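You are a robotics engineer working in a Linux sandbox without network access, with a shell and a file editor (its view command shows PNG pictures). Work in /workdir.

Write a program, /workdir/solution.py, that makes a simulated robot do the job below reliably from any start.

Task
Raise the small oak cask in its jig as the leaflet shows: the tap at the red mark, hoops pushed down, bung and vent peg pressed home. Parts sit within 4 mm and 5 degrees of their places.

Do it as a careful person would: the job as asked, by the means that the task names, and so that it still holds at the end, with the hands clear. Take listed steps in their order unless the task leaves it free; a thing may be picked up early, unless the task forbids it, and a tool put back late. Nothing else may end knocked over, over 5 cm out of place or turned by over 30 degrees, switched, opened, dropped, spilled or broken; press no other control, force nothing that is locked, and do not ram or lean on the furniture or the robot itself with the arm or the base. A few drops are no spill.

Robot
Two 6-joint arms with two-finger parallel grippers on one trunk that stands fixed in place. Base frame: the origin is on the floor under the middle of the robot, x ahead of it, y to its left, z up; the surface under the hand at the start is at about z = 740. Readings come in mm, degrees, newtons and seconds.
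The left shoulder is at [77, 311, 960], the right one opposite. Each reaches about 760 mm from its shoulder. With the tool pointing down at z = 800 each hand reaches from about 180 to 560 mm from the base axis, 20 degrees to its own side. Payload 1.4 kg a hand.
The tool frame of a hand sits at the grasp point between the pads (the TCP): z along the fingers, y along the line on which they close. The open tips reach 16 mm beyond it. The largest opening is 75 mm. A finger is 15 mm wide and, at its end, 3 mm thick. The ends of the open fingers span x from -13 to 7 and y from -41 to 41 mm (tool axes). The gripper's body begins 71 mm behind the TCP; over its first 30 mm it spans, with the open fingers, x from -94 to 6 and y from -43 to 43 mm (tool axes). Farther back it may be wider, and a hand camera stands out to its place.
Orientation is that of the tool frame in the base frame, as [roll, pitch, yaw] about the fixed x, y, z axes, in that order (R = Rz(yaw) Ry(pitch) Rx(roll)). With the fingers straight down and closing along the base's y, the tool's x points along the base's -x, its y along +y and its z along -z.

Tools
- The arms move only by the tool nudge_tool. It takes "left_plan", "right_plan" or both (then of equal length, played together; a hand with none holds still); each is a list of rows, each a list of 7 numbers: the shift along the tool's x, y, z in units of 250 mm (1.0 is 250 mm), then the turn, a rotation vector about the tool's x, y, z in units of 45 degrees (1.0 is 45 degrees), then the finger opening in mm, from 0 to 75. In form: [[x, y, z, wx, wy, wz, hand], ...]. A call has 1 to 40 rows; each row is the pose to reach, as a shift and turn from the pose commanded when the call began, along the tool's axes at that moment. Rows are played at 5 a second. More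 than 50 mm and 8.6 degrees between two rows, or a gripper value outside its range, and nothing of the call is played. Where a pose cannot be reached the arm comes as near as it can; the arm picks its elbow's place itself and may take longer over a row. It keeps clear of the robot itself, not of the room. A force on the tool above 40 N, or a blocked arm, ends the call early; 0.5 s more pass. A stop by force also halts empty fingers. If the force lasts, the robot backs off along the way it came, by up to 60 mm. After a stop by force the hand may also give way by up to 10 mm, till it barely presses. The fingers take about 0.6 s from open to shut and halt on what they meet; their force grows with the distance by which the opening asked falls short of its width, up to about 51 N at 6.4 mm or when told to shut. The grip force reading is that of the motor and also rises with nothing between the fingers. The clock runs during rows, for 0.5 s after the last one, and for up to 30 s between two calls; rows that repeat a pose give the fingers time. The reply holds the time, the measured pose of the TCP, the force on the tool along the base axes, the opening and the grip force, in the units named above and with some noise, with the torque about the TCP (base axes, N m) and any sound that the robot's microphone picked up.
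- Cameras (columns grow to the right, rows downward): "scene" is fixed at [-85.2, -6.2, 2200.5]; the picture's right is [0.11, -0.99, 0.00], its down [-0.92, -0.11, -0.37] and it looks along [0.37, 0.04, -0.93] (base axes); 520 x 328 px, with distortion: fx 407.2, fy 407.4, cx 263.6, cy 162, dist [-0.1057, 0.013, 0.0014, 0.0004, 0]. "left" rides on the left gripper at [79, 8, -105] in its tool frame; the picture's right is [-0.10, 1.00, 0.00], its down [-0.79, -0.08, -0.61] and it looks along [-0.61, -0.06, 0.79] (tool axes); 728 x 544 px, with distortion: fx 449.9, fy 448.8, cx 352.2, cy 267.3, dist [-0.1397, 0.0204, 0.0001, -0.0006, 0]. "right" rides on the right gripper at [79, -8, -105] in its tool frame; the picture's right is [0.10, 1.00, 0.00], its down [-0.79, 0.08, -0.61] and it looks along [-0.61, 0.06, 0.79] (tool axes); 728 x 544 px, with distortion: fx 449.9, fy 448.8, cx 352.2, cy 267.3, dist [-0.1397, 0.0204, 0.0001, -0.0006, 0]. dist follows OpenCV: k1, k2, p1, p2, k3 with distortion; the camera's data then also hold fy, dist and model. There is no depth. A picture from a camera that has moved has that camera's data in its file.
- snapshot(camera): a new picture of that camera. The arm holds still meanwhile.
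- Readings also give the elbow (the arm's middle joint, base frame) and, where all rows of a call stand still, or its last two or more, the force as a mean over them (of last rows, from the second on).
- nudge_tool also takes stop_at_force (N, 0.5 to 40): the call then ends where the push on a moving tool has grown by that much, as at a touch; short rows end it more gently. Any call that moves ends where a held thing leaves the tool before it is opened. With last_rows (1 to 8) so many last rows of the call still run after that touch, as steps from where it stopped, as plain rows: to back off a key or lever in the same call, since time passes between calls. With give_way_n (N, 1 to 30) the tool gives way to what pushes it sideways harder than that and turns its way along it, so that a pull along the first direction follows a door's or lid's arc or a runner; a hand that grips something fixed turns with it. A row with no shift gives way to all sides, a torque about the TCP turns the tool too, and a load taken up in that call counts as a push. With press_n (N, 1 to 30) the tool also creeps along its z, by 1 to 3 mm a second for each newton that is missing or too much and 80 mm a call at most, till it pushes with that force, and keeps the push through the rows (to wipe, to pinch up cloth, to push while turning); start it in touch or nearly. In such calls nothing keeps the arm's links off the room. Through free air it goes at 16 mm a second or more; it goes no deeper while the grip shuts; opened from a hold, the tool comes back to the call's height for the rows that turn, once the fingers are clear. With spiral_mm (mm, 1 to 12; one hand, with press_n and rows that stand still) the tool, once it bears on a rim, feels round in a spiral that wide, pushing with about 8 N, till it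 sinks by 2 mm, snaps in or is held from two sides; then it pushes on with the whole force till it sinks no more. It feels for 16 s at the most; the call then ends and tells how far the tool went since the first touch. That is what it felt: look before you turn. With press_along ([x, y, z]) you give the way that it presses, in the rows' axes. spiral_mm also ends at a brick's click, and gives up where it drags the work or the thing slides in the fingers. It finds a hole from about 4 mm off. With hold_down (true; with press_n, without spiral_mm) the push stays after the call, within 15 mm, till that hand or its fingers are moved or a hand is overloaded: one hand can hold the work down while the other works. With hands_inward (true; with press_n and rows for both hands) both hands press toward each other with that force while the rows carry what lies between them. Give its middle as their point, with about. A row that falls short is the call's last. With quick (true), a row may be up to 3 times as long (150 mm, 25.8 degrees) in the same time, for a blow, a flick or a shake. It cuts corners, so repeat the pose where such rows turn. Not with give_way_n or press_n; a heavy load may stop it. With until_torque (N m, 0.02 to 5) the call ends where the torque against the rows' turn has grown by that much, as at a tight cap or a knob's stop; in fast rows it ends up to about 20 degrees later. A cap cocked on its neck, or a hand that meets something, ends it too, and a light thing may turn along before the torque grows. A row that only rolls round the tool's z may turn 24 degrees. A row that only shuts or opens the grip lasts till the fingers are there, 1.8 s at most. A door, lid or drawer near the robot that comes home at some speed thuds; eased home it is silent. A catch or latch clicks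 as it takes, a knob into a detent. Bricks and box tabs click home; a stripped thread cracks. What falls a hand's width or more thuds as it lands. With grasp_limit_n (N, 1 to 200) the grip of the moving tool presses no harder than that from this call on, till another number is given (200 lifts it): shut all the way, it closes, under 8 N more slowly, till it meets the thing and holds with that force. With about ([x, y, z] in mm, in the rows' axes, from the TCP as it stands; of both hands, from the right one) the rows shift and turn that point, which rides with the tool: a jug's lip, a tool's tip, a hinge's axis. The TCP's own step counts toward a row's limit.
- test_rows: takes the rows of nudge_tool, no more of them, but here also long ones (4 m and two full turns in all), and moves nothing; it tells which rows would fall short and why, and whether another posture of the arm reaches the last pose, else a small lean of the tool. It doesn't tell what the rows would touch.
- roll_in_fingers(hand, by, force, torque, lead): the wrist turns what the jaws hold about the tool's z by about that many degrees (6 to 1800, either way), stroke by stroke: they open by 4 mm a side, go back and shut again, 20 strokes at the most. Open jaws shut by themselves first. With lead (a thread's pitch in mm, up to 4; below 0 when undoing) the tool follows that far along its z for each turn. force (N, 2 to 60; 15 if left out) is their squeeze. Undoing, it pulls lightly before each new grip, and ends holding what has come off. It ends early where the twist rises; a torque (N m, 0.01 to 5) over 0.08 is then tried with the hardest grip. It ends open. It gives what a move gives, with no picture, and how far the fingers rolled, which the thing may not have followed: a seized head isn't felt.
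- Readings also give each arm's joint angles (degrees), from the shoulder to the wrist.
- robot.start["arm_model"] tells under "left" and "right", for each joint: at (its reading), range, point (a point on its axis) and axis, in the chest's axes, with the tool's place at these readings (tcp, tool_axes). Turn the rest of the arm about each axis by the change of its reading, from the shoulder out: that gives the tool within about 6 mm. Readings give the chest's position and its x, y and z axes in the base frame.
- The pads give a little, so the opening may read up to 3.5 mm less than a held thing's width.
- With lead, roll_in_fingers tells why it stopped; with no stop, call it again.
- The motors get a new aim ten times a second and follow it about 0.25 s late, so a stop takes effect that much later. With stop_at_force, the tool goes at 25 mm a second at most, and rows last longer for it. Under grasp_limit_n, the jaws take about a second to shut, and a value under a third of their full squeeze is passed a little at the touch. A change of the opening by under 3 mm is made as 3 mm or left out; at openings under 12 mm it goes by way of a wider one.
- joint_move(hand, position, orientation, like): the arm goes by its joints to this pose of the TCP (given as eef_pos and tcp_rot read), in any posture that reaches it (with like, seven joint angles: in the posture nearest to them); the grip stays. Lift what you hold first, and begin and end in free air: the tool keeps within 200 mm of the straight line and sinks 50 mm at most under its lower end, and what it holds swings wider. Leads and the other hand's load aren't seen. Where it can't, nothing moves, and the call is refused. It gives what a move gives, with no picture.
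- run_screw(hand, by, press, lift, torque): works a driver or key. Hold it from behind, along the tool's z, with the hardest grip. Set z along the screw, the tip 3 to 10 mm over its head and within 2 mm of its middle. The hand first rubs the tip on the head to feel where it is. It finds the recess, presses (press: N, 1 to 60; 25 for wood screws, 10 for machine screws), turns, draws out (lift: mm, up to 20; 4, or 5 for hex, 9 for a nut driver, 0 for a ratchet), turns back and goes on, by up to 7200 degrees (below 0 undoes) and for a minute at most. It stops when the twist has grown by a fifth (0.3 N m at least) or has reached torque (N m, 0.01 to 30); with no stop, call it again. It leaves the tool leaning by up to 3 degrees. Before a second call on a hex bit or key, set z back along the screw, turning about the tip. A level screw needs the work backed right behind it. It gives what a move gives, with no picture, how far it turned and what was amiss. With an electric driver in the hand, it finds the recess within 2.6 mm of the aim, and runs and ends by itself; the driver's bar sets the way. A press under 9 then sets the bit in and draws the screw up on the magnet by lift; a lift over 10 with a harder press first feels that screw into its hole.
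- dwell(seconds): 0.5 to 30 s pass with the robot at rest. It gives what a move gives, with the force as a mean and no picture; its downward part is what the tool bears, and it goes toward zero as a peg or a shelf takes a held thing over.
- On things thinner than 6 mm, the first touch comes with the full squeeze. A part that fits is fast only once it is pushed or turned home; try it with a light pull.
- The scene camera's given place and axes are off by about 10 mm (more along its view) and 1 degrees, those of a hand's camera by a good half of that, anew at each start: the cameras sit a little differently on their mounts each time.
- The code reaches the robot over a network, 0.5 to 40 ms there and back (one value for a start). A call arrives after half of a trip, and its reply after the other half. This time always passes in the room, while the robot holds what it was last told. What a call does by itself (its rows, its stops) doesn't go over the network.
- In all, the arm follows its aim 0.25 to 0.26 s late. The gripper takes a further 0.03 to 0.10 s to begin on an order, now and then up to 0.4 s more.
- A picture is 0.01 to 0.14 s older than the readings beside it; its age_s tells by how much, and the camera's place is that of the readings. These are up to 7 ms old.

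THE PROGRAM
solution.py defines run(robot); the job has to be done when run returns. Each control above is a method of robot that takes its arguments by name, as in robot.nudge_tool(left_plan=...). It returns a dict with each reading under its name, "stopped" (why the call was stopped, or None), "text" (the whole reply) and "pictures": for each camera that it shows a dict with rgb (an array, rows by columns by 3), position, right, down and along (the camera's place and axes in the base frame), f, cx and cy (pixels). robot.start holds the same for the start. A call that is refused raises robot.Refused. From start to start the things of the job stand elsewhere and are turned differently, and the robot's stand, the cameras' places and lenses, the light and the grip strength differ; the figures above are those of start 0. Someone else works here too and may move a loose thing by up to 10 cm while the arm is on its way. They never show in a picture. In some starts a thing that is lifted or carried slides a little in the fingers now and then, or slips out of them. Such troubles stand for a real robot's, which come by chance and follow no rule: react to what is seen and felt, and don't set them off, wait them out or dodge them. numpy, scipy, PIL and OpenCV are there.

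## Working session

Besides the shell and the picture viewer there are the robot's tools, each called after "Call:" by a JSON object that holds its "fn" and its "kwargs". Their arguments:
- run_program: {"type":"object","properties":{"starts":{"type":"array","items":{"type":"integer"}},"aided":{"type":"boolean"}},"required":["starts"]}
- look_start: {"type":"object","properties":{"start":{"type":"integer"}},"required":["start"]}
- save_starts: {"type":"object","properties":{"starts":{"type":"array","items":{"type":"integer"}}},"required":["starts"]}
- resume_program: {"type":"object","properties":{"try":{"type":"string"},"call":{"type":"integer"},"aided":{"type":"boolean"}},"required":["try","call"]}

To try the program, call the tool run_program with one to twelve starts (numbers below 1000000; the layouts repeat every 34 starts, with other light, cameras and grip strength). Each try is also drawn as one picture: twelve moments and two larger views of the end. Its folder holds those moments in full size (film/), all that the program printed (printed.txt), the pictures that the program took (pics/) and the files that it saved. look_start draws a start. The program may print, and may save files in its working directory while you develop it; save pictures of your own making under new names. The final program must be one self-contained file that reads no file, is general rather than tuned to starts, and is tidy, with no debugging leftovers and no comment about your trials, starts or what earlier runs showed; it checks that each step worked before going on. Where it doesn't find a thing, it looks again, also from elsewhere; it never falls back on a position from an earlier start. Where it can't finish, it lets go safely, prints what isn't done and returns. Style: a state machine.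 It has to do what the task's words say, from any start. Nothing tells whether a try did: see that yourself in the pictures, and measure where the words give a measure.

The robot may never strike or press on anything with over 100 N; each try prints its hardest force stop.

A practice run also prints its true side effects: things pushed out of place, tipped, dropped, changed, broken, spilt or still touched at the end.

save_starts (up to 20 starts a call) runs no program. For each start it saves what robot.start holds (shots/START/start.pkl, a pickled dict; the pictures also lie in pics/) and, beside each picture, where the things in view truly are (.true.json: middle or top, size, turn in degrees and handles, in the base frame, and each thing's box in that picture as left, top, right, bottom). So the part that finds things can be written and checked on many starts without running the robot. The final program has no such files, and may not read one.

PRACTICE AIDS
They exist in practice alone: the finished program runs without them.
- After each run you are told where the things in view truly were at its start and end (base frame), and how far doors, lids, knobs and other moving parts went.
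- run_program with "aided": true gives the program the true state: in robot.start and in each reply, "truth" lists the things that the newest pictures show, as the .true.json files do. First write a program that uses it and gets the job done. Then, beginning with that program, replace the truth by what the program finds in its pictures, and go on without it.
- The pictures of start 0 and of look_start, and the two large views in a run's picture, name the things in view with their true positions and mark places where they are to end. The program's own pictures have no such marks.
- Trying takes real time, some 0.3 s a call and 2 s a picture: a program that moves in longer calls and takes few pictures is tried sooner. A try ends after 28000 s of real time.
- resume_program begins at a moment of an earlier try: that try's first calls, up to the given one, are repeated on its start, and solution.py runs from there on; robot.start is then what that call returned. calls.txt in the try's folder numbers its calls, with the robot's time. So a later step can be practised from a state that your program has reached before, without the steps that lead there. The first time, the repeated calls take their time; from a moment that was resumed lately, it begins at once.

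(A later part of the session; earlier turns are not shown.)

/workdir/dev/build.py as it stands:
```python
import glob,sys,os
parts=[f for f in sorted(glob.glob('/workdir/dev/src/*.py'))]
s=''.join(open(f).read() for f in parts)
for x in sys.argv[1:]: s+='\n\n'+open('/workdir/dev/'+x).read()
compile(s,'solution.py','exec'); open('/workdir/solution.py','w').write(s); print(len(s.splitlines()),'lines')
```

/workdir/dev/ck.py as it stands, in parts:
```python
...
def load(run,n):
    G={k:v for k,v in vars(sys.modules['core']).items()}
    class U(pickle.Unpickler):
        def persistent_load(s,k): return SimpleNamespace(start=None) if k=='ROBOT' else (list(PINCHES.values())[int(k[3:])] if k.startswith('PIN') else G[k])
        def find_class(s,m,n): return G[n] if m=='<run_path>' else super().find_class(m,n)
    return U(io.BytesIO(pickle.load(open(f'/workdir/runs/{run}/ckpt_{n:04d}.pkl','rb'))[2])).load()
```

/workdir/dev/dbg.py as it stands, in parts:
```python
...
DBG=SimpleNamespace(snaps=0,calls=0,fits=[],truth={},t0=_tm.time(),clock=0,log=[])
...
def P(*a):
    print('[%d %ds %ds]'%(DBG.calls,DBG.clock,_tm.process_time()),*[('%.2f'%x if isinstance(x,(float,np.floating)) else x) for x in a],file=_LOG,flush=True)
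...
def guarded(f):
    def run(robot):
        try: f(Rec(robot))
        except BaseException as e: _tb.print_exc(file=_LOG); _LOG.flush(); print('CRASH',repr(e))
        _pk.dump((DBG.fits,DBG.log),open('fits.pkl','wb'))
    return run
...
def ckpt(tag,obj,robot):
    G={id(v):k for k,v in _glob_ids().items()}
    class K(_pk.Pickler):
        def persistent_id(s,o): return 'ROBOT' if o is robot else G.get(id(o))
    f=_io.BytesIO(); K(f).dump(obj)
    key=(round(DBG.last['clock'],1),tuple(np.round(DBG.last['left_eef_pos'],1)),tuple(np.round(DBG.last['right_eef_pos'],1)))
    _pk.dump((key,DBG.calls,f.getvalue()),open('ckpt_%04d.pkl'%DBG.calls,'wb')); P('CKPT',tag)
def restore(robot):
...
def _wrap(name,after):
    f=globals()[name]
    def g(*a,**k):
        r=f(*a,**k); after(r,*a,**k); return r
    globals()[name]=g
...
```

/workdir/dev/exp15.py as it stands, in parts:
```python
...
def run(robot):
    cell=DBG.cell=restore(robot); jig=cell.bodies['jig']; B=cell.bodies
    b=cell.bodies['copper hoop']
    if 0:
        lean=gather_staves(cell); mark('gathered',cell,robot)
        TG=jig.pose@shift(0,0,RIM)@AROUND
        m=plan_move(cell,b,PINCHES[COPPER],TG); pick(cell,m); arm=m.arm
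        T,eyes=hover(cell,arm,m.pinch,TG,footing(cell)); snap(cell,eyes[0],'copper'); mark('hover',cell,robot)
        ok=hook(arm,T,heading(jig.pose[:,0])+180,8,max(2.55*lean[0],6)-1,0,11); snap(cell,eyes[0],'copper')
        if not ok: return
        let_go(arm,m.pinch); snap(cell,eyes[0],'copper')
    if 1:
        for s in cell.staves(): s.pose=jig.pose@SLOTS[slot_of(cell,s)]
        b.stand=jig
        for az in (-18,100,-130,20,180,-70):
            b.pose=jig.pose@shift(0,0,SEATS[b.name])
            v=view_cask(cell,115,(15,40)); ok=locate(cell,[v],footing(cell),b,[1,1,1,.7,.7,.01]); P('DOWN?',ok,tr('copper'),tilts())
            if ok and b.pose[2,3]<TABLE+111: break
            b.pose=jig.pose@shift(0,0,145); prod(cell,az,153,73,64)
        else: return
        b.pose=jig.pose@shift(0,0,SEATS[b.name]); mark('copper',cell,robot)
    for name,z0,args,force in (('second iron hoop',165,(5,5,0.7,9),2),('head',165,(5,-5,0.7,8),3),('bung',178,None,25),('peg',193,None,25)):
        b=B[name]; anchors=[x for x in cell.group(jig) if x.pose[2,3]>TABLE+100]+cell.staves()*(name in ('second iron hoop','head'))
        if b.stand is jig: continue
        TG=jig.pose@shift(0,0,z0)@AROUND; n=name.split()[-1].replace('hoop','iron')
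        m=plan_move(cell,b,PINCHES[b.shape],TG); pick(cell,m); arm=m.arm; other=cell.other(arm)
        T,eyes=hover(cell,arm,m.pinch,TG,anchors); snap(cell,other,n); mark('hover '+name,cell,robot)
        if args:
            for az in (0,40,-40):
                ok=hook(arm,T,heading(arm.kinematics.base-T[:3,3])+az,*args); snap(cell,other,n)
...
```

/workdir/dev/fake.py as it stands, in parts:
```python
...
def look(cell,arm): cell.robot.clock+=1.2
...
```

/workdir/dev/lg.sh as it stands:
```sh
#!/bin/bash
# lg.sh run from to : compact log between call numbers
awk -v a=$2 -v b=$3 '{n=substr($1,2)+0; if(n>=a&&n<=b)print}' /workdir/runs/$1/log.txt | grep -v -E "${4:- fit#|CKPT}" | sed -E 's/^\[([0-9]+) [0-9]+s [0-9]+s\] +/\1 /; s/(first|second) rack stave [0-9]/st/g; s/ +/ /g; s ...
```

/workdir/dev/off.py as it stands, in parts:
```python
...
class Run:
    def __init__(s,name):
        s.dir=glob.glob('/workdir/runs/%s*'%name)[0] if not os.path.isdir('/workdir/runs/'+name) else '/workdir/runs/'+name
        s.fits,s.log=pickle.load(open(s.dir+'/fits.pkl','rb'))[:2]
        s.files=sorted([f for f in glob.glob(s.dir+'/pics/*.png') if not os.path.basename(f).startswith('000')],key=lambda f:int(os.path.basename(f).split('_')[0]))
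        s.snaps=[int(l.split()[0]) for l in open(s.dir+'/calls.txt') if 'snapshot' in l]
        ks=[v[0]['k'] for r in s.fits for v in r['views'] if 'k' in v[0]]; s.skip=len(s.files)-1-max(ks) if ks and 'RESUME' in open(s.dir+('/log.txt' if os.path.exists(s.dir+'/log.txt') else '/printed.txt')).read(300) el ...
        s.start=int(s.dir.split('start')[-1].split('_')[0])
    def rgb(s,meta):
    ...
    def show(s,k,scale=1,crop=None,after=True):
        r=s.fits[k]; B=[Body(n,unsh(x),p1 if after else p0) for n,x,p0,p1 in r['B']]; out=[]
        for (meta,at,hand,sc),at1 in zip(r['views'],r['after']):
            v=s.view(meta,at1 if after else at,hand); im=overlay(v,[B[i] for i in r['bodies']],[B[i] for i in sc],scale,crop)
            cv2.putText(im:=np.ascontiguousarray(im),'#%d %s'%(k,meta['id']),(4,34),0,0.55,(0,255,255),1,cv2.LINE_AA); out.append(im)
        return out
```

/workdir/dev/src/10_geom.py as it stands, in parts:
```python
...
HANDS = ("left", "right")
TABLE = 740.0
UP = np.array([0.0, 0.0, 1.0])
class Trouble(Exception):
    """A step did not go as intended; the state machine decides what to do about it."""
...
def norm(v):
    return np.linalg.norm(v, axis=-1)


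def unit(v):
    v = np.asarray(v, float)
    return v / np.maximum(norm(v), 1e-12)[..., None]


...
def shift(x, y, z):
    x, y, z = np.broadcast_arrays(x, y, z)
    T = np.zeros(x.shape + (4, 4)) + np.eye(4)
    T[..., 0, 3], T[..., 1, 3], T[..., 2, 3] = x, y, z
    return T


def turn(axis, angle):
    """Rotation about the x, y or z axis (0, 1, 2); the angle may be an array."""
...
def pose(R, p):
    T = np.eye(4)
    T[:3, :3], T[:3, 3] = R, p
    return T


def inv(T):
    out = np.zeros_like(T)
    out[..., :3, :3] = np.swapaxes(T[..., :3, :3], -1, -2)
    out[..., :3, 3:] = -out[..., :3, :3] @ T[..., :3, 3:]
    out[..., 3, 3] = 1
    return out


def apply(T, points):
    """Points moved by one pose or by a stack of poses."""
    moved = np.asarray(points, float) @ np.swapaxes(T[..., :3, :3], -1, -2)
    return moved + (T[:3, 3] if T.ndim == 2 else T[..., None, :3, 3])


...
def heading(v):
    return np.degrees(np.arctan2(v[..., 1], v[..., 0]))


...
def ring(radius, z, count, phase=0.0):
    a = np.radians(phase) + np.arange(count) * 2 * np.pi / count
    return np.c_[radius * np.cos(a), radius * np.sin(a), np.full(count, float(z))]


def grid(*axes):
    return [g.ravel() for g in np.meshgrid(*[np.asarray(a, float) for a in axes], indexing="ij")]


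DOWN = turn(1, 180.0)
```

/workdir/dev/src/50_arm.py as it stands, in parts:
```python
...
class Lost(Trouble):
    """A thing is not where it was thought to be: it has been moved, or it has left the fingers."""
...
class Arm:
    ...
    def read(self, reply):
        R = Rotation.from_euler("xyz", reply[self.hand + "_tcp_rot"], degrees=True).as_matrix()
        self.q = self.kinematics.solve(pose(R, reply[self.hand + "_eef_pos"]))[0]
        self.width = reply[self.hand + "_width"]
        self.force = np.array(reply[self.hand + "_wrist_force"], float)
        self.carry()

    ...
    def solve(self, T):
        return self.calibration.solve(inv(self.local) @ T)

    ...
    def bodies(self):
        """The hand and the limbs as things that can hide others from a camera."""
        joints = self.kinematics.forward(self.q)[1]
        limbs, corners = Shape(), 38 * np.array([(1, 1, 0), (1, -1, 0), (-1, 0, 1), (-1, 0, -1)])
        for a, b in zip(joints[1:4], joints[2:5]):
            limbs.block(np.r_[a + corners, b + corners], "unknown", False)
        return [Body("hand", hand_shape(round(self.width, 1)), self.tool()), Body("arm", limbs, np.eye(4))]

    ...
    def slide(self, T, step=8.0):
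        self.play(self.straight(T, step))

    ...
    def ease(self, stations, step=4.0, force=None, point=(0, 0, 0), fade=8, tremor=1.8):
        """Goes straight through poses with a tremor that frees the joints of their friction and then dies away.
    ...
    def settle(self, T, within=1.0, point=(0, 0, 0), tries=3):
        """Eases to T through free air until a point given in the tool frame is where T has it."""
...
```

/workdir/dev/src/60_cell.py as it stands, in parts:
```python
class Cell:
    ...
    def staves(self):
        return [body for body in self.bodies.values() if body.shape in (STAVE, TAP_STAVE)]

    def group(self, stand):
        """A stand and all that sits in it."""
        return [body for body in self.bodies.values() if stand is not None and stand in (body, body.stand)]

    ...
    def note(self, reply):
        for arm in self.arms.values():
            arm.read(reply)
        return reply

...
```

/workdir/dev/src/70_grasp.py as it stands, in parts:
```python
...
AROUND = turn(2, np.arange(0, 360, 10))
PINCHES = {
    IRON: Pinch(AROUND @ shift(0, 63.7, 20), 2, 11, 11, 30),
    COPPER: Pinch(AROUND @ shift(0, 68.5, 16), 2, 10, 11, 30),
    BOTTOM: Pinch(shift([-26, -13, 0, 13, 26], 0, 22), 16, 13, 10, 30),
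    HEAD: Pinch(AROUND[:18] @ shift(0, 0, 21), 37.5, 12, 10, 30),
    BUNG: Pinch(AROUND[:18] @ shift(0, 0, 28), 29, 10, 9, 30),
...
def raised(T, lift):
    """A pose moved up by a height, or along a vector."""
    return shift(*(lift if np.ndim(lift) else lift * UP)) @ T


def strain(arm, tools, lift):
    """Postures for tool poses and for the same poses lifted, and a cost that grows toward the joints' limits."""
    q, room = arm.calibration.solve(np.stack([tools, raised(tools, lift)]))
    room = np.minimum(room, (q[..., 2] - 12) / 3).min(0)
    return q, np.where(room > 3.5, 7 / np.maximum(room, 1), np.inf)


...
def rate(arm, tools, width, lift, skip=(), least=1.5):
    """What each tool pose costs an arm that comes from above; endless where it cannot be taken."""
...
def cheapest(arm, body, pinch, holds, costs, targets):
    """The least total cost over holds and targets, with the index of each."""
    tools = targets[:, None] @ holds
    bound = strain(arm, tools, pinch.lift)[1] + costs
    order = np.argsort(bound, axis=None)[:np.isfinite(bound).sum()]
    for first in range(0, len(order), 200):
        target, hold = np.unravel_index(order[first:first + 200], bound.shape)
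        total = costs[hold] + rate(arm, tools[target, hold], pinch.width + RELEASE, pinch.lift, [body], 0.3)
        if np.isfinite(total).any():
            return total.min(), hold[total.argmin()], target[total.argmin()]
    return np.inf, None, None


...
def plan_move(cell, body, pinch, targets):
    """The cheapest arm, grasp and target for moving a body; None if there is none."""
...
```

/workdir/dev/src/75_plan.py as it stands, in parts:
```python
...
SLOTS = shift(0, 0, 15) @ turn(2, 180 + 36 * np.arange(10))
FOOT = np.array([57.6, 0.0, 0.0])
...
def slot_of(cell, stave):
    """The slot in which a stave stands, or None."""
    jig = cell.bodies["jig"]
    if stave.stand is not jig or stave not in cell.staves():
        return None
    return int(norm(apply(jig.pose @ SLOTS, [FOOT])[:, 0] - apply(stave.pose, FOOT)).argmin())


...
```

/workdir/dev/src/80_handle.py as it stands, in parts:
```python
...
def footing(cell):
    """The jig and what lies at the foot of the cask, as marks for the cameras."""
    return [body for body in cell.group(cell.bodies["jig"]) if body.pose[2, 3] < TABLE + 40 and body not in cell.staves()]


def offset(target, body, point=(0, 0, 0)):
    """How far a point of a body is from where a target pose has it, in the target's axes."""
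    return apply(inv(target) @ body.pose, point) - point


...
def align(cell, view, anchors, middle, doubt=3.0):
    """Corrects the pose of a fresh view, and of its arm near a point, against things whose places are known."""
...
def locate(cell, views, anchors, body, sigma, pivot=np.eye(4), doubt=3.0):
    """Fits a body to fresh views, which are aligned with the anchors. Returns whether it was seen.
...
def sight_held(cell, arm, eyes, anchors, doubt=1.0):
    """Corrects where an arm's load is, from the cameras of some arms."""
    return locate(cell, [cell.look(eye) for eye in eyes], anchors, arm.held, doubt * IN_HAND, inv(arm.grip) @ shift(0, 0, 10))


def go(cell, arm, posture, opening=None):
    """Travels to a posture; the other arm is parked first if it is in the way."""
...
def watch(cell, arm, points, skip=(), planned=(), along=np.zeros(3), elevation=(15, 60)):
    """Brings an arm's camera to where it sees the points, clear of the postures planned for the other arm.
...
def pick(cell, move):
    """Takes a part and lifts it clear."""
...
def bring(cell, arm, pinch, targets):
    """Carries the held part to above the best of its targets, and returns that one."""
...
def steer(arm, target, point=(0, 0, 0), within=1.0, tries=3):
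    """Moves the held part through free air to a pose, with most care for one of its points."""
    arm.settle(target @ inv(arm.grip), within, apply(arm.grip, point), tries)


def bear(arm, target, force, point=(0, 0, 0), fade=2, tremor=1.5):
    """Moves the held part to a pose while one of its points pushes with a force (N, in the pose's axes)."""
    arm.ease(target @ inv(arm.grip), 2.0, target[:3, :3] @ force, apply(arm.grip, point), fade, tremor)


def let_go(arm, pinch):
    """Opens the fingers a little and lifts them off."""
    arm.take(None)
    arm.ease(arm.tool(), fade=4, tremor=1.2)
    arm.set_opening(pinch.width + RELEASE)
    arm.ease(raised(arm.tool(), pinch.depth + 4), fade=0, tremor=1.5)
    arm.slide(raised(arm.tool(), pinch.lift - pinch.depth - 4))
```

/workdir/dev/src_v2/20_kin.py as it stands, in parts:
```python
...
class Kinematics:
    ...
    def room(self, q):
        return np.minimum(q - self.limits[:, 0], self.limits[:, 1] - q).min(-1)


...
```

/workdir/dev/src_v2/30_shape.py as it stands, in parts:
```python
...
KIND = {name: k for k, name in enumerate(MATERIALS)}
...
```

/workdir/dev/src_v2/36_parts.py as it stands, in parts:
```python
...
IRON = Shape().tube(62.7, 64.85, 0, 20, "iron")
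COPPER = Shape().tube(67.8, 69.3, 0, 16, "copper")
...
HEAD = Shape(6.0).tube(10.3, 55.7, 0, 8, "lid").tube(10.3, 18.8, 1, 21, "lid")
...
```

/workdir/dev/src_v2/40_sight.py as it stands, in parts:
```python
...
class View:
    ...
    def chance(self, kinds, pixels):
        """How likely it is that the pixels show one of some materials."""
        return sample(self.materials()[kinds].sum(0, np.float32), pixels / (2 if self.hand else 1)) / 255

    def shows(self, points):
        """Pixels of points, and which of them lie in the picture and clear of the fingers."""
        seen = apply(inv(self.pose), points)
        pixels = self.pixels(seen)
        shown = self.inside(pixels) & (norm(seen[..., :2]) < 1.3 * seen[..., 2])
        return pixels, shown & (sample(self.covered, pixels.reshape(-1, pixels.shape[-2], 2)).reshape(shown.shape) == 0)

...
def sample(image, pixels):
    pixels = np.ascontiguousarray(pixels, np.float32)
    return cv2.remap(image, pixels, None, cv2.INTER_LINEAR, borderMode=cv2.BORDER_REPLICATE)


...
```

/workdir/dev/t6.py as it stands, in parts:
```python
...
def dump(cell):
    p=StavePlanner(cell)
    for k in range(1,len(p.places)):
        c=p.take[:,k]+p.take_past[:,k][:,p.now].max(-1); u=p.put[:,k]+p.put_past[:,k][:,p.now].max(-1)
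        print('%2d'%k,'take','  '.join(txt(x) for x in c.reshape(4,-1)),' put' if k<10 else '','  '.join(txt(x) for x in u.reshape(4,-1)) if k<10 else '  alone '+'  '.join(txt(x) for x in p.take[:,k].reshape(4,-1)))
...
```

```bash
cd /workdir/dev; cp -r src src_v3
python - <<'E'
import re
s=open('dbg.py').read()
s=s.replace("_pk.dump((DBG.fits,DBG.log),open('fits.pkl','wb'))","_pk.dump((DBG.fits,DBG.log,DBG.snaps),open('fits.pkl','wb'))")
open('dbg.py','w').write(s)
s=open('off.py').read()
s=s.replace("s.fits,s.log=pickle.load(open(s.dir+'/fits.pkl','rb'))[:2]","D=pickle.load(open(s.dir+'/fits.pkl','rb')); s.fits,s.log=D[:2]")
s=s.replace("        s.start=int(","        if len(D)>2: s.skip=len(s.files)-D[2]\n        s.start=int(")
open('off.py','w').write(s)
s=open('src/70_grasp.py').read()
s=s.replace("""    bound = strain(arm, tools, pinch.lift)[1] + costs
""","""    costs = costs + np.zeros(tools.shape[:2])
    if body.shape is COPPER:
        costs += np.maximum(40 - apply(inv(arm.cell.bodies["jig"].pose), tools[..., :3, 3])[..., 0], 0) / 8
    bound = strain(arm, tools, pinch.lift)[1] + costs
""").replace("total = costs[hold] + rate","total = costs[target, hold] + rate")
s=s.replace('''"""The least total cost over holds and targets, with the index of each."""''','''"""The least total cost over holds and targets, with the index of each.

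    The copper hoop is best held across from the tap, where the inner finger has room.
    """''')
open('src/70_grasp.py','w').write(s)
E
cat > src/87_top.py <<'E'


# ---------------------------------------------------------------- the top of the cask

RIM = 165.0
SEATS = {"copper hoop": 106.8, "second iron hoop": 145.0, "head": 157.0, "bung": 165.0, "peg": 180.0}
FINGERTIP = np.array([(x, y, 15.8) for x in (-3.9, 6.3) for y in (-1.6, 1.6)])


def leaning(cell, slots, angles):
    return cell.bodies["jig"].pose @ SLOTS[slots] @ shift(*FOOT) @ turn(1, angles) @ shift(*-FOOT)


def view_cask(cell, height, elevation):
    """A picture of the cask round some height above the jig, by the arm that can take it; aligned with the jig."""
    jig = cell.bodies["jig"]
    marks = apply(jig.pose, np.r_[ring(75, height, 12), ring(110, 14, 4, 45)])
    for arm in sorted(cell.arms.values(), key=lambda arm: norm(arm.tool()[:2, 3] - jig.pose[:2, 3])):
        if not arm.held and watch(cell, arm, marks, elevation=elevation):
            return align(cell, cell.look(arm), footing(cell), marks[:12].mean(0))
    raise Trouble("no camera can get a view of the cask")


def measure_leans(cell):
    """By how many degrees each stave leans outward, judged by the bright line of its rim; 0 where that does not show."""
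    view, angles = view_cask(cell, RIM, (45, 85)), np.arange(-2, 8, 0.2)
    a, r = grid(np.radians(np.linspace(-13, 13, 7)), [58.8, 54.3, 63.8])
    rims = apply(leaning(cell, np.arange(10)[:, None], angles), np.c_[r * np.cos(a), r * np.sin(a), 150 + 0 * r])
    pixels, shown = view.shows(rims.reshape(-1, len(r), 3))
    light, shown = [each.reshape(10, len(angles), 7, 3) for each in (sample(view.light()[1], pixels).mean(-1), shown)]
    ridge = np.sort((light[..., 0] - light[..., 1:].max(-1)) * shown.all(-1), -1)[..., -4]
    leans = np.maximum(angles[ridge.argmax(1)], 0) * (ridge.max(1) > 0.2)
    for stave in cell.staves():
        stave.pose = leaning(cell, slot_of(cell, stave), leans[slot_of(cell, stave)])
    return leans


def poke(cell, bodies, spot, way, force):
    """Brings the closed fingertips down to a spot and along a way, at whose end they push on some bodies."""
    toward, lean, roll = grid(np.arange(0, 360, 30), np.arange(5, 66, 10), np.arange(0, 360, 30))
    turns = turn(2, toward) @ turn(1, lean) @ turn(2, roll) @ DOWN
    tips = FINGERTIP[(apply(turns, FINGERTIP) @ (unit(way) - 0.3 * UP)).argmax(1)]
    tools = shift(*spot) @ turns @ shift(*-tips.T)
    costs = [rate(arm, tools, 0, 30) + rate(arm, raised(tools, way), 0, 0, bodies, 0.5) for arm in cell.arms.values()]
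    costs = np.array(costs) + (lean / 35) ** 2 - 2 * turns[:, :3, 2] @ unit(way)
    if np.isinf(costs).all():
        raise Trouble(f"the fingertips cannot get at the {bodies[0].name}")
    which, best = np.unravel_index(costs.argmin(), costs.shape)
    arm, tool = cell.arms[HANDS[which]], tools[best]
    go(cell, arm, arm.calibration.solve(raised(tool, 30))[0], 0)
    align(cell, cell.look(arm), cell.group(bodies[0].stand), spot, 2.0)
    arm.settle(tool, 2.0, tips[best], 2)
    arm.ease(raised(tool, way), 3.0, force * unit(way), tips[best], 3, 1.6)
    PEEK(cell, arm)
    arm.ease(tool, 5.0, fade=0)
    arm.slide(raised(tool, 30))


def push_stave(cell, slot, start, end, force):
    """Pushes the top of a stave along a radius of the cask."""
    stave = next(stave for stave in cell.staves() if slot_of(cell, stave) == slot)
    seat = cell.bodies["jig"].pose @ SLOTS[slot]
    poke(cell, [stave], apply(seat, [start, 0, 139]), (end - start) * seat[:3, 0], force)


def gather_staves(cell):
    """Gets the staves ready for the copper hoop, and returns how far the tap stave leans.

    The tap stave never stays upright by itself. Pushed right out, it draws the lower hoop against the staves
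    across from it, which stands them up. Those at the sides are pushed in.
    """
    leans = measure_leans(cell)
    if leans[3:8].max() > 1.7:
        push_stave(cell, 0, 42, 66, 0.7)
        leans = measure_leans(cell)
    sides = [slot for slot in (2, 3, 7, 8) if leans[slot] > 2.4]
    for slot in sides:
        push_stave(cell, slot, 71 + 2.5 * leans[slot], 63, 0.2)
    return (measure_leans(cell) if sides else leans)[0]


def hover(cell, arm, pinch, targets, anchors):
    """Lines the held part up just above the best of its targets. Returns that target, and the arms that watch."""
    body, other = arm.held, cell.other(arm)
    target = bring(cell, arm, pinch, targets)
    marks = apply(target, np.r_[ring(body.shape.half[0] + 2, 1, 8), ring(body.shape.half[0] + 2, 12, 8)])
    planned = [arm.q, arm.calibration.solve(raised(target, -10) @ inv(arm.grip))[0]]
    eyes = [other] * watch(cell, other, marks, [body], planned, arm.tool()[:3, 1], (25, 65)) + [arm]
    sight_held(cell, arm, eyes, anchors, 2.0)
    steer(arm, raised(target, 13), within=2.0, tries=2)
    if not sight_held(cell, arm, eyes, anchors, 0.8):
        raise Lost(body, f"the {body.name} is not seen in the fingers")
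    return target, eyes


def work_in(arm, target, azimuth, steps):
    """Takes the held part through steps that shift and tip it toward an azimuth.

    A step gives the shift, the height, the tip that lowers that side, and the forces toward that side and down;
    without forces it goes through free air. Returns the height that the part has got to.
    """
    side = turn(2, azimuth - heading(target[:, 0]))
    for out, z, tip, *forces in steps:
        at = target @ side @ shift(out, 0, z) @ turn(1, tip) @ inv(side)
        if forces:
            bear(arm, at, forces[0] * side[:3, 0] - forces[1] * UP)
        else:
            steer(arm, at, within=max(z / 2, 2.5), tries=2)
        PEEK(arm.cell, arm)
    return offset(target, arm.held)[2]
E
cat > top.py <<'E'
def mark(tag,cell,robot): cell.note(robot.dwell(seconds=0.5)); ckpt(tag,cell,robot)
def tr(*n):
    return ' '.join('%s%s/%s'%(t['name'].split()[0],tuple(int(x) for x in t['centre']),t['tilt']) for t in DBG.truth if any(k in t['name'] for k in n) and norm(np.subtract(t['centre'][:2],DBG.cell.bodies['jig'].pose[:2,3]))<120 and t['centre'][2]>800)
def tilts():
    d={int(round(((t['yaw']+90)%360)/36))%10:t['tilt'] for t in DBG.truth if 'stave' in t['name']}
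    return ''.join(str(int(d[k])) if k in d else '?' for k in range(10))
def stir(arm,target,radius,down,turns=1.0,phase=0):
    a=np.arange(0,360*turns+1,30); r=np.interp(a,[0,60,a[-1]-120,a[-1]],[0.3,1,1,0])*radius; a=a+phase
    arm.ease(target@shift(r*np.cos(np.radians(a)),r*np.sin(np.radians(a)),0)@inv(arm.grip),4.0,-down*UP,apply(arm.grip,[0,0,0]),2,1.5)
DBG.n=('',)
def PEEK(cell,arm,eye=None):
    o=cell.other(arm); eye=eye or (o if arm.held and norm(o.tool()[:2,3]-cell.bodies['jig'].pose[:2,3])<330 else arm)
    cell.robot.snapshot(camera=eye.hand); P('   TRUE',tr(*DBG.n),tilts())
_wrap('measure_leans',lambda r,*a:P('  leans',r,tilts()))
_wrap('push_stave',lambda r,cell,*a:P('  pushed',*a))
E
cat > exp16.py <<'E'
def copper_down(cell):
    v=view_cask(cell,115,(15,40)); J=cell.bodies['jig'].pose
    pts=apply(J,ring(69.3,115,36)); facing=(unit(pts-J[:3,3])[:,:2]@unit((v.pose[:3,3]-J[:3,3])[:2]))>0.45
    px,ok=v.shows(pts); c=v.chance([KIND['copper']],px[None])[0][ok&facing]; P('DOWN?',c.mean(),len(c),tr('copper'),tilts()); return c.mean()>0.7
@guarded
def run(robot):
    cell=DBG.cell=restore(robot); jig=cell.bodies['jig']; B=cell.bodies
    b=B['copper hoop']; DBG.n=('copper',); h=heading(jig.pose[:,0])+180
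    if b.stand is not jig:
        lean=gather_staves(cell); mark('gathered',cell,robot)
        TG=jig.pose@shift(0,0,RIM)@AROUND
        m=plan_move(cell,b,PINCHES[COPPER],TG); pick(cell,m); arm=m.arm
        T,eyes=hover(cell,arm,m.pinch,TG,footing(cell)); PEEK(cell,arm); P('grip at',heading(arm.tool()[:3,3]-T[:3,3])); mark('hover',cell,robot)
        st=max(2.55*lean,6)-1
        for k in range(3):
            z=work_in(arm,T,h,[(st,13,8),(st,1,8),(-5.5,0,8,-0.3,0),(-5.5,-6,2.5,-0.4,0.3),(-5.5,-13,0,-0.4,0.2)])
            if z<-8:
                z=work_in(arm,T,h,[(-5,-20,-1,-0.4,0.4),(-4,-26,-5,-0.2,0.5)])
                sight_held(cell,arm,eyes[:1],footing(cell),1.0); z=offset(T,b)[2]
                if z<-22.5: break
            work_in(arm,T,h,[(0,-8,0),(0,13,0)]); sight_held(cell,arm,eyes,footing(cell),1.0); st+=3
        else: return
        let_go(arm,m.pinch); PEEK(cell,arm)
        for s in cell.staves(): s.pose=jig.pose@SLOTS[slot_of(cell,s)]
        b.stand=jig; b.pose=jig.pose@shift(0,0,SEATS[b.name]); ok=copper_down(cell); mark('copper',cell,robot)
        if not ok: return
    for name,z0,force in (('second iron hoop',165,0),('head',165,3),('bung',178,28),('peg',193,28)):
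        b=B[name]; anchors=[x for x in cell.group(jig) if x.pose[2,3]>TABLE+100]+cell.staves()*(name in ('second iron hoop','head'))
        if b.stand is jig: continue
        TG=jig.pose@shift(0,0,z0)@AROUND; DBG.n=(name.split()[-1].replace('hoop','iron'),)
        m=plan_move(cell,b,PINCHES[b.shape],TG); pick(cell,m); arm=m.arm; other=cell.other(arm)
        T,eyes=hover(cell,arm,m.pinch,TG,anchors); PEEK(cell,arm); mark('hover '+name,cell,robot)
        grip=heading(arm.tool()[:3,3]-T[:3,3]); base=heading(arm.kinematics.base-T[:3,3])
        for k in range(3):
            if b.shape is IRON: z=work_in(arm,T,grip+180+(0,60,-60)[k],[(5,13,5),(5,1.5,5),(0,-0.5,5,-0.6,0.1),(0,-4,1.5,-0.5,0.7),(0,-8,0,0,0.7)])
            elif b.shape is HEAD: z=work_in(arm,T,base+(0,120,-120)[k],[(-5,10,5),(-5,0,5,0,0.2),(0,-2,5,0.7,0.2),(0,-4,1.5,0.6,0.8),(0,-8,0,0,1.5)])
            else:
                steer(arm,raised(T,4)); sight_held(cell,arm,eyes,anchors,0.5); steer(arm,raised(T,3)); PEEK(cell,arm)
                bear(arm,raised(T,-2),[0,0,-0.8]); PEEK(cell,arm)
                for r in (3,6):
                    if offset(T,b)[2]<-4: break
                    stir(arm,raised(T,-2),r,0.8); P('stir',offset(T,b)); PEEK(cell,arm)
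                bear(arm,raised(T,-3),[0,0,-5]); PEEK(cell,arm); z=offset(T,b)[2]
            if z<-4.5: break
            work_in(arm,T,0,[(0,13,0)]); sight_held(cell,arm,eyes,anchors,0.8)
        else: P('NOT IN'); return
        for f in (3,10,16,22,28):
            if f<=force: bear(arm,raised(T,-8),[0,0,-f]); P(arm.force); PEEK(cell,arm)
        if force: bear(arm,raised(T,-8),[0,0,-0.5])
        let_go(arm,m.pinch); v=cell.look(eyes[0]); P(tr(*DBG.n),tilts())
        b.pose=raised(T,SEATS[name]-z0); b.stand=jig
        P(locate(cell,[v,cell.look(arm)],anchors,b,[1,1,2,1,1,0.01])); b.pose=raised(T,SEATS[name]-z0); mark(name,cell,robot)
E
python build.py dbg.py top.py exp16.py; grep -n CKPT ../runs/026_start14/log.txt | tail -3
```

```text
2232 lines
15:[585 1217s 1s] CKPT released
124:[674 1428s 19s] CKPT pressed
```

Call:
{"fn": "resume_program", "kwargs": {"try": "024_start14", "call": 534, "aided": true}}

```text
start 14: the program ran to its end; ended at 1288 s after 111 calls; force stops 0; side effects: belly hoop is still touched; picture: runs/032_start14/film.png
truly, at the start (base frame, mm): tap stave middle [350.0, -60.0, 821.0], turned -76.0 degrees; oak stave middle [376.0, -107.0, 821.0], turned -76.0 degrees; oak stave middle [389.0, -157.0, 821.0], turned -76.0 degrees; oak stave middle [402.0, -208.0, 821.0], turned -76.0 degrees; oak stave middle [415.0, -258.0, 821.0], turned -76.0 degrees; oak stave middle [399.0, 483.0, 821.0], turned -67.0 degrees; oak stave middle [419.0, 435.0, 821.0], turned -67.0 degrees; oak stave middle [441.0, 387.0, 821.0], turned -67.0 degrees; oak stave middle [460.0, 339.0, 821.0], turned -67.0 degrees; oak stave middle [480.0, 291.0, 821.0], turned -67.0 degrees; iron hoop middle [635.0, 286.0, 750.0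], turned -78.0 degrees; iron hoop middle [690.0, 451.0, 750.0], turned -89.0 degrees; copper hoop middle [575.0, -271.0, 748.0], turned -80.0 degrees; cask bottom middle [646.0, 72.0, 751.0], turned -91.0 degrees; cask head middle [592.0, -75.0, 750.0], turned -64.0 degrees; rubber bung middle [355.0, -424.0, 761.0], turned -90.0 degrees
truly, at the end (base frame, mm): tap stave middle [415.0, 91.0, 830.0], turned -90.0 degrees; oak stave middle [470.0, 32.0, 830.0], turned -19.0 degrees; oak stave middle [440.0, 127.0, 830.0], turned -125.0 degrees; oak stave middle [507.0, 31.0, 830.0], turned 17.0 degrees; oak stave middle [539.0, 54.0, 830.0], turned 54.0 degrees; oak stave middle [553.0, 92.0, 830.0], turned 92.0 degrees; oak stave middle [542.0, 130.0, 830.0], turned 127.0 degrees; oak stave middle [510.0, 154.0, 830.0], turned 162.0 degrees; oak stave middle [470.0, 150.0, 830.0], turned -161.0 degrees; oak stave middle [440.0, 55.0, 830.0], turned -55.0 degrees; iron hoop middle [490.0, 91.0, 765.0], turned -123.0 degrees; iron hoop middle [690.0, 451.0, 750.0], turned -89.0 degrees; copper hoop middle [489.0, 86.0, 923.0], turned -30.0 degrees; cask bottom middle [490.0, 90.0, 780.0], turned -90.0 degrees; cask head middle [592.0, -75.0, 750.0], turned -64.0 degrees; rubber bung middle [355.0, -424.0, 761.0], turned -90.0 degrees
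```

```bash
cd /workdir/dev; r=$(ls ../runs | tail -1); echo $r; ./lg.sh $r 0 9999 | head -170
```

```text
032_start14
534 RESUME /workdir/runs/024_start14/ckpt_0534.pkl 0.42
535 watch from [-102.8 140.1 198.8]
537 leans [1.4 0.2 0.6 2. 4.2 0. 1.4 0.4 0.4 0.] 2001330000
544 TRUE 600010??00
546 pushed 0 42 66 0.70
547 watch from [-118. 98.8 173.1]
549 leans [4.6 0. 0. 0. 1.2 0.6 0. 0. 1.2 0.4] 6000100000
553 locate copper hoop True
556 locate copper hoop True
559 reached copper hoop right lean 40 skew 0 err [-0.2 -0.2 0.3]
562 picked copper hoop right w 1.60 q [-2.9 38.2 92.9 7.4 5.2 4.5]
565 watch from [-92.3 116.3 200.2]
569 locate copper hoop True [-2.9 2.2 188.9] [0.8 0.1] 49.60
571 steer [1.5 0.6 -1.7]
575 locate copper hoop True [1.1 1.6 176.2] [-0.1 -0.] 49.90
576 TRUE copper(490, 91, 922)/0 6000100000
576 grip at -54.84
578 steer [-1.5 2. -4.2]
579 TRUE copper(476, 88, 919)/7 6000100000
580 steer [-1. 1.1 -2.7]
581 TRUE copper(477, 88, 909)/8 6000100000
582 bear [0.2 -0.2 -0.] -> [7.1 0.7 168.4] [-8.6 -0.2] 50.20 w 1.60
583 TRUE copper(494, 90, 915)/8 0000100000
584 bear [0.3 -0.3 -0.3] -> [8. -0.4 158.] [-2.9 0.2] 49.80 w 1.60
585 TRUE copper(496, 89, 904)/3 1010100000
586 bear [0.3 -0.3 -0.2] -> [8. -0.8 153.5] [-0.3 0.1] 49.90 w 1.60
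587 TRUE copper(497, 89, 900)/0 1010100101
588 bear [0.3 -0.3 -0.4] -> [6.5 -0.2 149.6] [0.5 -0.1] 50.00 w 1.60
589 TRUE copper(496, 89, 896)/1 1000100000
590 bear [0.1 -0.2 -0.5] -> [5.2 -0.4 142.6] [4.6 -0.3] 50.10 w 1.60
591 TRUE copper(495, 89, 889)/5 0000100000
593 locate copper hoop True [4.8 0.5 143.2] [5.9 -0.4] 50.10
594 steer [-0.5 -1.6 1.]
595 TRUE copper(491, 86, 903)/1 1000100000
596 steer [-0.3 0.6 -2.1]
597 TRUE copper(489, 88, 921)/1 1000100000
601 locate copper hoop True [0.1 -0.5 174.5] [-0.6 0.2] 50.00
602 steer [0. -0.4 -0.3]
603 TRUE copper(475, 88, 924)/9 1000100000
604 steer [-0.8 0.2 -0.8]
605 TRUE copper(473, 89, 911)/9 1000100000
606 bear [0.2 -0.2 -0.] -> [7.2 -0.3 165.8] [-8.4 -0.2] 50.20 w 1.60
607 TRUE copper(494, 90, 912)/9 0000100000
608 bear [0.3 -0.3 -0.3] -> [7.9 -1.2 162.4] [-2.9 0.2] 49.70 w 1.60
609 TRUE copper(496, 88, 909)/4 1010100100
610 bear [0.3 -0.3 -0.2] -> [7.8 -1.8 154.7] [-0.4 0.1] 49.90 w 1.60
611 TRUE copper(496, 88, 901)/1 1010100111
612 bear [0.3 -0.3 -0.4] -> [6.6 -1.6 145.8] [0.8 0.] 49.70 w 1.60
613 TRUE copper(495, 88, 893)/0 0010100100
614 bear [0.1 -0.2 -0.5] -> [6.6 1.1 143.9] [4.5 -0.4] 49.90 w 1.60
615 TRUE copper(496, 90, 892)/5 1000100200
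617 locate copper hoop True [6.9 1.6 145.3] [5. -0.9] 49.90
619 steer [1.7 0.4 4.3]
620 TRUE copper(490, 90, 907)/1 0000200000
621 steer [-0. 1.8 -0.1]
622 TRUE copper(488, 88, 923)/1 0000011200
626 locate copper hoop True [-0.4 -0.9 176.5] [0.3 1.1] 50.00
627 steer [-2.2 -1.1 -2.3]
628 TRUE copper(471, 86, 922)/9 0000011200
629 steer [0.5 0.7 1.6]
630 TRUE copper(471, 89, 914)/9 0000011200
631 bear [0.2 -0.2 -0.] -> [8.5 1.1 166.8] [-8.3 -0.3] 50.30 w 1.60
632 TRUE copper(495, 91, 914)/9 1101012410
633 bear [0.3 -0.3 -0.3] -> [8.6 1. 164.4] [-3.1 -0.2] 49.90 w 1.60
634 TRUE copper(496, 90, 912)/4 1000012500
635 bear [0.3 -0.3 -0.2] -> [9.6 3.7 161.2] [-0.9 -1.2] 49.80 w 1.60
636 TRUE copper(498, 93, 909)/3 1111013511
638 steer [3.4 0.9 4.]
639 TRUE copper(490, 92, 909)/3 0000013410
640 steer [-1.1 -1.1 -1.6]
641 TRUE copper(489, 86, 923)/1 0000013510
645 locate copper hoop True [1. -2.2 176.6] [-0.7 -0.] 49.80
```

```bash
cd /workdir/dev; python - <<'E'
s=open('exp16.py').read()
s=s.replace("[(st,13,8),(st,1,8),(-5.5,0,8,-0.3,0),(-5.5,-6,2.5,-0.4,0.3),(-5.5,-13,0,-0.4,0.2)]","[(st,13,8),(st,1,8),(-3.5,0,8,0,0),(-3.5,-6,2.5,0,0.2),(-3.5,-13,0,0,0.2)]")
s=s.replace("[(-5,-20,-1,-0.4,0.4),(-4,-26,-5,-0.2,0.5)]","[(-3,-21,-2,0,0.3),(-2,-27,-6,0,0.5)]")
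s=s.replace("z=offset(T,b)[2]\n                if z<-22.5: break","z=apply(inv(T)@b.pose,ring(68,0,24))[:,2].min(); P('LOW',z)\n                if z<-25: break")
open('exp16.py','w').write(s)
E
python build.py dbg.py top.py exp16.py
```

```text
2232 lines
```

Call:
{"fn": "resume_program", "kwargs": {"try": "024_start14", "call": 534, "aided": true}}

```text
start 14: the program ran to its end; ended at 1501 s after 227 calls; force stops 0; side effects: cask bung is still touched; picture: runs/033_start14/film.png
truly, at the start (base frame, mm): tap stave middle [350.0, -60.0, 821.0], turned -76.0 degrees; oak stave middle [376.0, -107.0, 821.0], turned -76.0 degrees; oak stave middle [389.0, -157.0, 821.0], turned -76.0 degrees; oak stave middle [402.0, -208.0, 821.0], turned -76.0 degrees; oak stave middle [415.0, -258.0, 821.0], turned -76.0 degrees; oak stave middle [399.0, 483.0, 821.0], turned -67.0 degrees; oak stave middle [419.0, 435.0, 821.0], turned -67.0 degrees; oak stave middle [441.0, 387.0, 821.0], turned -67.0 degrees; oak stave middle [460.0, 339.0, 821.0], turned -67.0 degrees; oak stave middle [480.0, 291.0, 821.0], turned -67.0 degrees; iron hoop middle [635.0, 286.0, 750.0], turned -78.0 degrees; iron hoop middle [690.0, 451.0, 750.0], turned -89.0 degrees; copper hoop middle [575.0, -271.0, 748.0], turned -80.0 degrees; cask bottom middle [646.0, 72.0, 751.0], turned -91.0 degrees; cask head middle [592.0, -75.0, 750.0], turned -64.0 degrees; rubber bung middle [355.0, -424.0, 761.0], turned -90.0 degrees
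truly, at the end (base frame, mm): tap stave middle [416.0, 91.0, 830.0], turned -90.0 degrees; oak stave middle [471.0, 33.0, 830.0], turned -18.0 degrees; oak stave middle [441.0, 127.0, 830.0], turned -126.0 degrees; oak stave middle [509.0, 32.0, 830.0], turned 18.0 degrees; oak stave middle [540.0, 54.0, 830.0], turned 53.0 degrees; oak stave middle [552.0, 92.0, 830.0], turned 90.0 degrees; oak stave middle [540.0, 128.0, 830.0], turned 127.0 degrees; oak stave middle [509.0, 150.0, 830.0], turned 163.0 degrees; oak stave middle [471.0, 149.0, 830.0], turned -162.0 degrees; oak stave middle [441.0, 55.0, 830.0], turned -54.0 degrees; iron hoop middle [490.0, 90.0, 765.0], turned -123.0 degrees; iron hoop middle [492.0, 92.0, 895.0], turned -118.0 degrees; copper hoop middle [492.0, 92.0, 855.0], turned -33.0 degrees; cask bottom middle [490.0, 90.0, 780.0], turned -90.0 degrees; cask head middle [493.0, 93.0, 904.0], turned -43.0 degrees; rubber bung middle [493.0, 93.0, 915.0], turned -74.0 degrees
CRASH Trouble('the right arm was stopped: stopped in row 8 (right hand): the arm was blocked; the commanded pose is now the measured one')
```

```bash
cd /workdir/dev; r=$(ls ../runs | tail -1); echo $r; ./lg.sh $r 547 9999 | head -190
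```

```text
033_start14
547 watch from [-118.5 100. 173.3]
549 leans [5.4 0.6 0. 1. 2.2 0.4 0. 0. 0.6 0.6] 6000100000
553 locate copper hoop True
556 locate copper hoop True
559 reached copper hoop right lean 40 skew 0 err [1.2 -0.6 1.]
562 picked copper hoop right w 1.90 q [-2.9 38.5 92.4 7.9 5.1 4.6]
565 watch from [-92.6 116.3 200.3]
569 locate copper hoop True [-2.2 2.9 189.6] [1.4 -0.5] 49.70
571 steer [-0.9 -1.2 -4.5]
575 locate copper hoop True [-0.3 -0.7 173.2] [0.5 0.7] 49.80
576 TRUE copper(489, 88, 920)/1 6000100000
576 grip at -56.97
578 steer [-0.8 0.1 -3.9]
579 TRUE copper(475, 89, 921)/8 6000100000
580 steer [-0.4 1.7 -1.4]
581 TRUE copper(474, 90, 911)/8 6000100000
582 bear [-0. 0. 0.] -> [4.4 0.2 166.9] [-8.3 -0.1] 50.50 w 1.90
583 TRUE copper(492, 90, 914)/9 1000100000
584 bear [-0. 0. -0.2] -> [4.2 0.4 159.9] [-2.7 0.2] 50.00 w 1.90
585 TRUE copper(492, 90, 906)/3 1000100000
586 bear [-0. 0. -0.2] -> [4.3 1.1 157.2] [-0.4 0.] 50.20 w 1.90
587 TRUE copper(493, 90, 904)/1 1000100000
588 steer [0.5 -1.4 -0.1]
589 TRUE copper(490, 89, 904)/0 2000100000
590 steer [-1. 0.3 0.6]
591 TRUE copper(489, 87, 925)/0 6000100000
595 locate copper hoop True [0.2 -1.9 178.4] [0.3 0.5] 49.90
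596 steer [-0.5 0.7 0.7]
597 TRUE copper(471, 89, 925)/8 6000100000
598 steer [0.5 0.2 -1.4]
599 TRUE copper(471, 91, 911)/8 6000100000
600 bear [-0. 0. 0.] -> [3.7 0.7 163.9] [-7.9 0.1] 50.30 w 1.90
601 TRUE copper(491, 91, 911)/8 1000100000
602 bear [-0. 0. -0.2] -> [3.4 -0.9 161.2] [-2.8 0.2] 50.00 w 1.90
603 TRUE copper(491, 90, 909)/3 2000100000
604 bear [-0. 0. -0.2] -> [4.8 -0.1 153.2] [0. 0.] 49.70 w 1.90
605 TRUE copper(493, 90, 900)/0 1000100000
606 bear [-0. 0. -0.3] -> [2.6 0.4 142.8] [2. 0.5] 50.10 w 1.90
607 TRUE copper(491, 91, 890)/2 2000000000
608 bear [-0. 0. -0.5] -> [2.4 -2.3 140.2] [5.9 0.1] 50.20 w 1.90
609 TRUE copper(491, 89, 887)/6 1000000000
611 locate copper hoop True [1.5 -0.7 140.3] [5.9 -0.4] 50.20
611 LOW -31.66
616 TRUE copper(489, 90, 855)/0 1000100000
617 watch from [42.5 -269.3 88.7]
619 DOWN? 0.98 5 copper(489, 90, 855)/0 1000100000
623 locate second iron hoop True
627 locate second iron hoop True
628 reached second iron hoop left lean 40 skew 0 err [-0.3 0.5 -0.9]
631 picked second iron hoop left w 1.90 q [12. 64.8 41.6 38.1 19. 28.9]
634 watch from [6.1 -188.4 172.2]
638 locate second iron hoop True [2.8 1.7 194.4] [1.3 0.4] -29.10
640 steer [1.1 -1.5 0.4]
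644 locate second iron hoop True [0.1 -2.5 178.9] [-0. -0.1] -30.10
645 TRUE iron(488, 88, 929)/1 1000100000
647 steer [0.8 1.1 0.4]
648 TRUE iron(493, 93, 929)/4 1000100000
649 steer [2.1 -0.4 1.4]
650 TRUE iron(494, 93, 918)/4 1000100000
651 bear [-0.2 -0.6 -0.1] -> [-0.3 -1.1 164.7] [4.2 3.1] -30.30 w 1.90
652 TRUE iron(488, 90, 915)/4 1000111101
653 bear [-0.2 -0.5 -0.7] -> [-2.2 -2.1 158.7] [2.2 1.] -30.30 w 1.90
654 TRUE iron(487, 90, 909)/1 1000111101
655 bear [0. 0. -0.7] -> [1. -0.9 157.9] [0.4 0.2] -30.10 w 1.90
656 TRUE iron(489, 90, 908)/1 1000000000
662 iron(489, 90, 895)/0 1100000000
664 locate second iron hoop True [-0.2 0.3 144.9] [0.5 0.3] -30.00
664 True
668 locate head True
672 locate head True
674 reached head right lean 40 skew 0 err [0.3 0.4 0.8]
677 picked head right w 36.60 q [24.1 50.7 68.4 19.1 2.8 2.9]
680 watch from [-216.8 75.3 124.2]
684 locate head True [-1.4 -0.3 188.4] [0.7 0.4] 19.20
686 steer [-2.9 0.6 -3.3]
690 locate head True [-2.8 -0.2 174.5] [0.5 1.] 20.50
691 TRUE cask(486, 90, 925)/0 1100000000
693 steer [0.1 -0.5 -2.2]
694 TRUE cask(493, 93, 924)/5 1100000000
695 bear [-0. -0. -0.2] -> [2.2 3.8 165.5] [-3.7 -3.4] 20.00 w 36.60
696 TRUE cask(492, 92, 916)/6 1100000000
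697 bear [-0.6 -0.3 -0.2] -> [-1.8 -1.8 158.7] [-3. -2.9] 20.00 w 36.60
698 TRUE cask(487, 88, 910)/5 1110010000
699 bear [-0.6 -0.2 -0.8] -> [-2.5 -2.2 156.7] [-0.4 -0.4] 20.20 w 36.60
700 TRUE cask(487, 88, 908)/1 1110011000
701 bear [-0. -0. -1.5] -> [-2. -1.9 152.3] [0.4 0.4] 20.00 w 36.60
702 TRUE cask(488, 88, 903)/1 1110011000
703 bear [0. 0. -3.] -> [-1.9 -2.3 151.3] [0.5 0.7] 20.10 w 36.60
703 [-0.4 -0.6 0.9]
704 TRUE cask(488, 88, 903)/1 1110000000
705 bear [0. 0. -0.5] -> [-1.1 -2.9 152.7] [0.5 0.5] 20.00 w 36.60
711 cask(489, 89, 903)/1 1110000000
713 locate head True [-0.8 -1.2 151.8] [0.3 1.] 20.00
713 True
718 locate bung True
722 locate bung True
723 reached bung right lean 40 skew 0 err [0.5 0.8 1.5]
726 picked bung right w 20.80 q [-35.2 11.8 123.5 23.4 -34.8 -58.9]
728 watch from [-217.2 74.9 112.]
732 locate bung True [7.6 -0.2 207.7] [-2.4 -2.4] 10.00
734 steer [0.9 -2.2 1.3]
738 locate bung True [-2.1 -0.9 192.7] [-1. -0.1] 10.10
739 TRUE rubber(484, 86, 943)/2 1110000000
743 steer [-0.3 -0.8 0.3]
747 locate bung True [-2.8 -3.4 181.6] [-0.8 -1.1] 9.90
749 steer [0. -0.2 0.6]
750 TRUE rubber(490, 90, 933)/1 1100000000
751 bear [0. 0. -0.8] -> [0.4 -0.9 172.9] [0.2 0.4] 10.20 w 27.90
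752 TRUE rubber(489, 89, 924)/1 1100000000
753 bear [0. 0. -5.] -> [-0.2 -0.5 169.7] [0.5 0.4] 9.90 w 27.90
754 TRUE rubber(489, 89, 922)/1 1100000000
755 bear [0. 0. -3.] -> [-0.7 -0. 168.8] [-0.2 0.1] 10.00 w 27.90
755 [-2. -2.2 -0.5]
756 TRUE rubber(489, 89, 921)/0 1100000000
757 bear [0. 0. -10.] -> [-0.3 -1.3 165.3] [0.6 0.4] 10.10 w 27.90
757 [2.1 2.7 9.7]
758 TRUE rubber(489, 89, 919)/1 1100000000
759 bear [0. 0. -16.] -> [-3.1 -2. 161.6] [1.4 0.8] 9.70 w 27.90
759 [0.2 0.6 13.9]
760 TRUE rubber(489, 89, 918)/1 1100000000
761 REPLY nudge_tool stopped in row 8 (right hand): the arm was blocked; the commanded pose is now the measured one ["right joints allow a turn about 
```

```bash
cd /workdir/dev; grep -A0 "^\[761" ../runs/033_start14/log.txt | cut -c1-900; tail -5 ../runs/033_start14/calls.txt | cut -c1-400; grep -rh "blocked" ../runs/0*/log.txt ../runs/0*/printed.txt | cut -c1-200 | head; ls ../runs/033_start14/ ../runs/033_start14/pics | tail -30
```

```text
[761 1501s 29s] REPLY nudge_tool stopped in row 8 (right hand): the arm was blocked; the commanded pose is now the measured one ["right joints allow a turn about the tool's z of: [110.0, -120.0]", 'heard: snap', 'stops so far: 1', 'stopped in row 8 (right hand): the arm was blocked; the commanded pose is now the measured one']
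757 1496.6 s nudge_tool
758 1496.7 s snapshot
759 1498.8 s nudge_tool
760 1498.8 s snapshot
761 1501.4 s nudge_tool
[761 1501s 29s] REPLY nudge_tool stopped in row 8 (right hand): the arm was blocked; the commanded pose is now the measured one ["right joints allow a turn about the tool's z of: [110.0, -120.0]", 'he
<run_path>.Trouble: the right arm was stopped: stopped in row 8 (right hand): the arm was blocked; the commanded pose is now the measured one
CRASH Trouble('the right arm was stopped: stopped in row 8 (right hand): the arm was blocked; the commanded pose is now the measured one')
782_right.json
782_right.png
786_right.json
786_right.png
794_left.json
794_left.png
796_right.json
796_right.png
800_left.json
800_left.png
802_right.json
802_right.png
803_left.json
803_left.png
809_left.json
809_left.png
811_right.json
811_right.png
814_left.json
814_left.png
816_left.json
816_left.png
818_left.json
818_left.png
820_left.json
820_left.png
822_left.json
822_left.png
824_left.json
824_left.png
```

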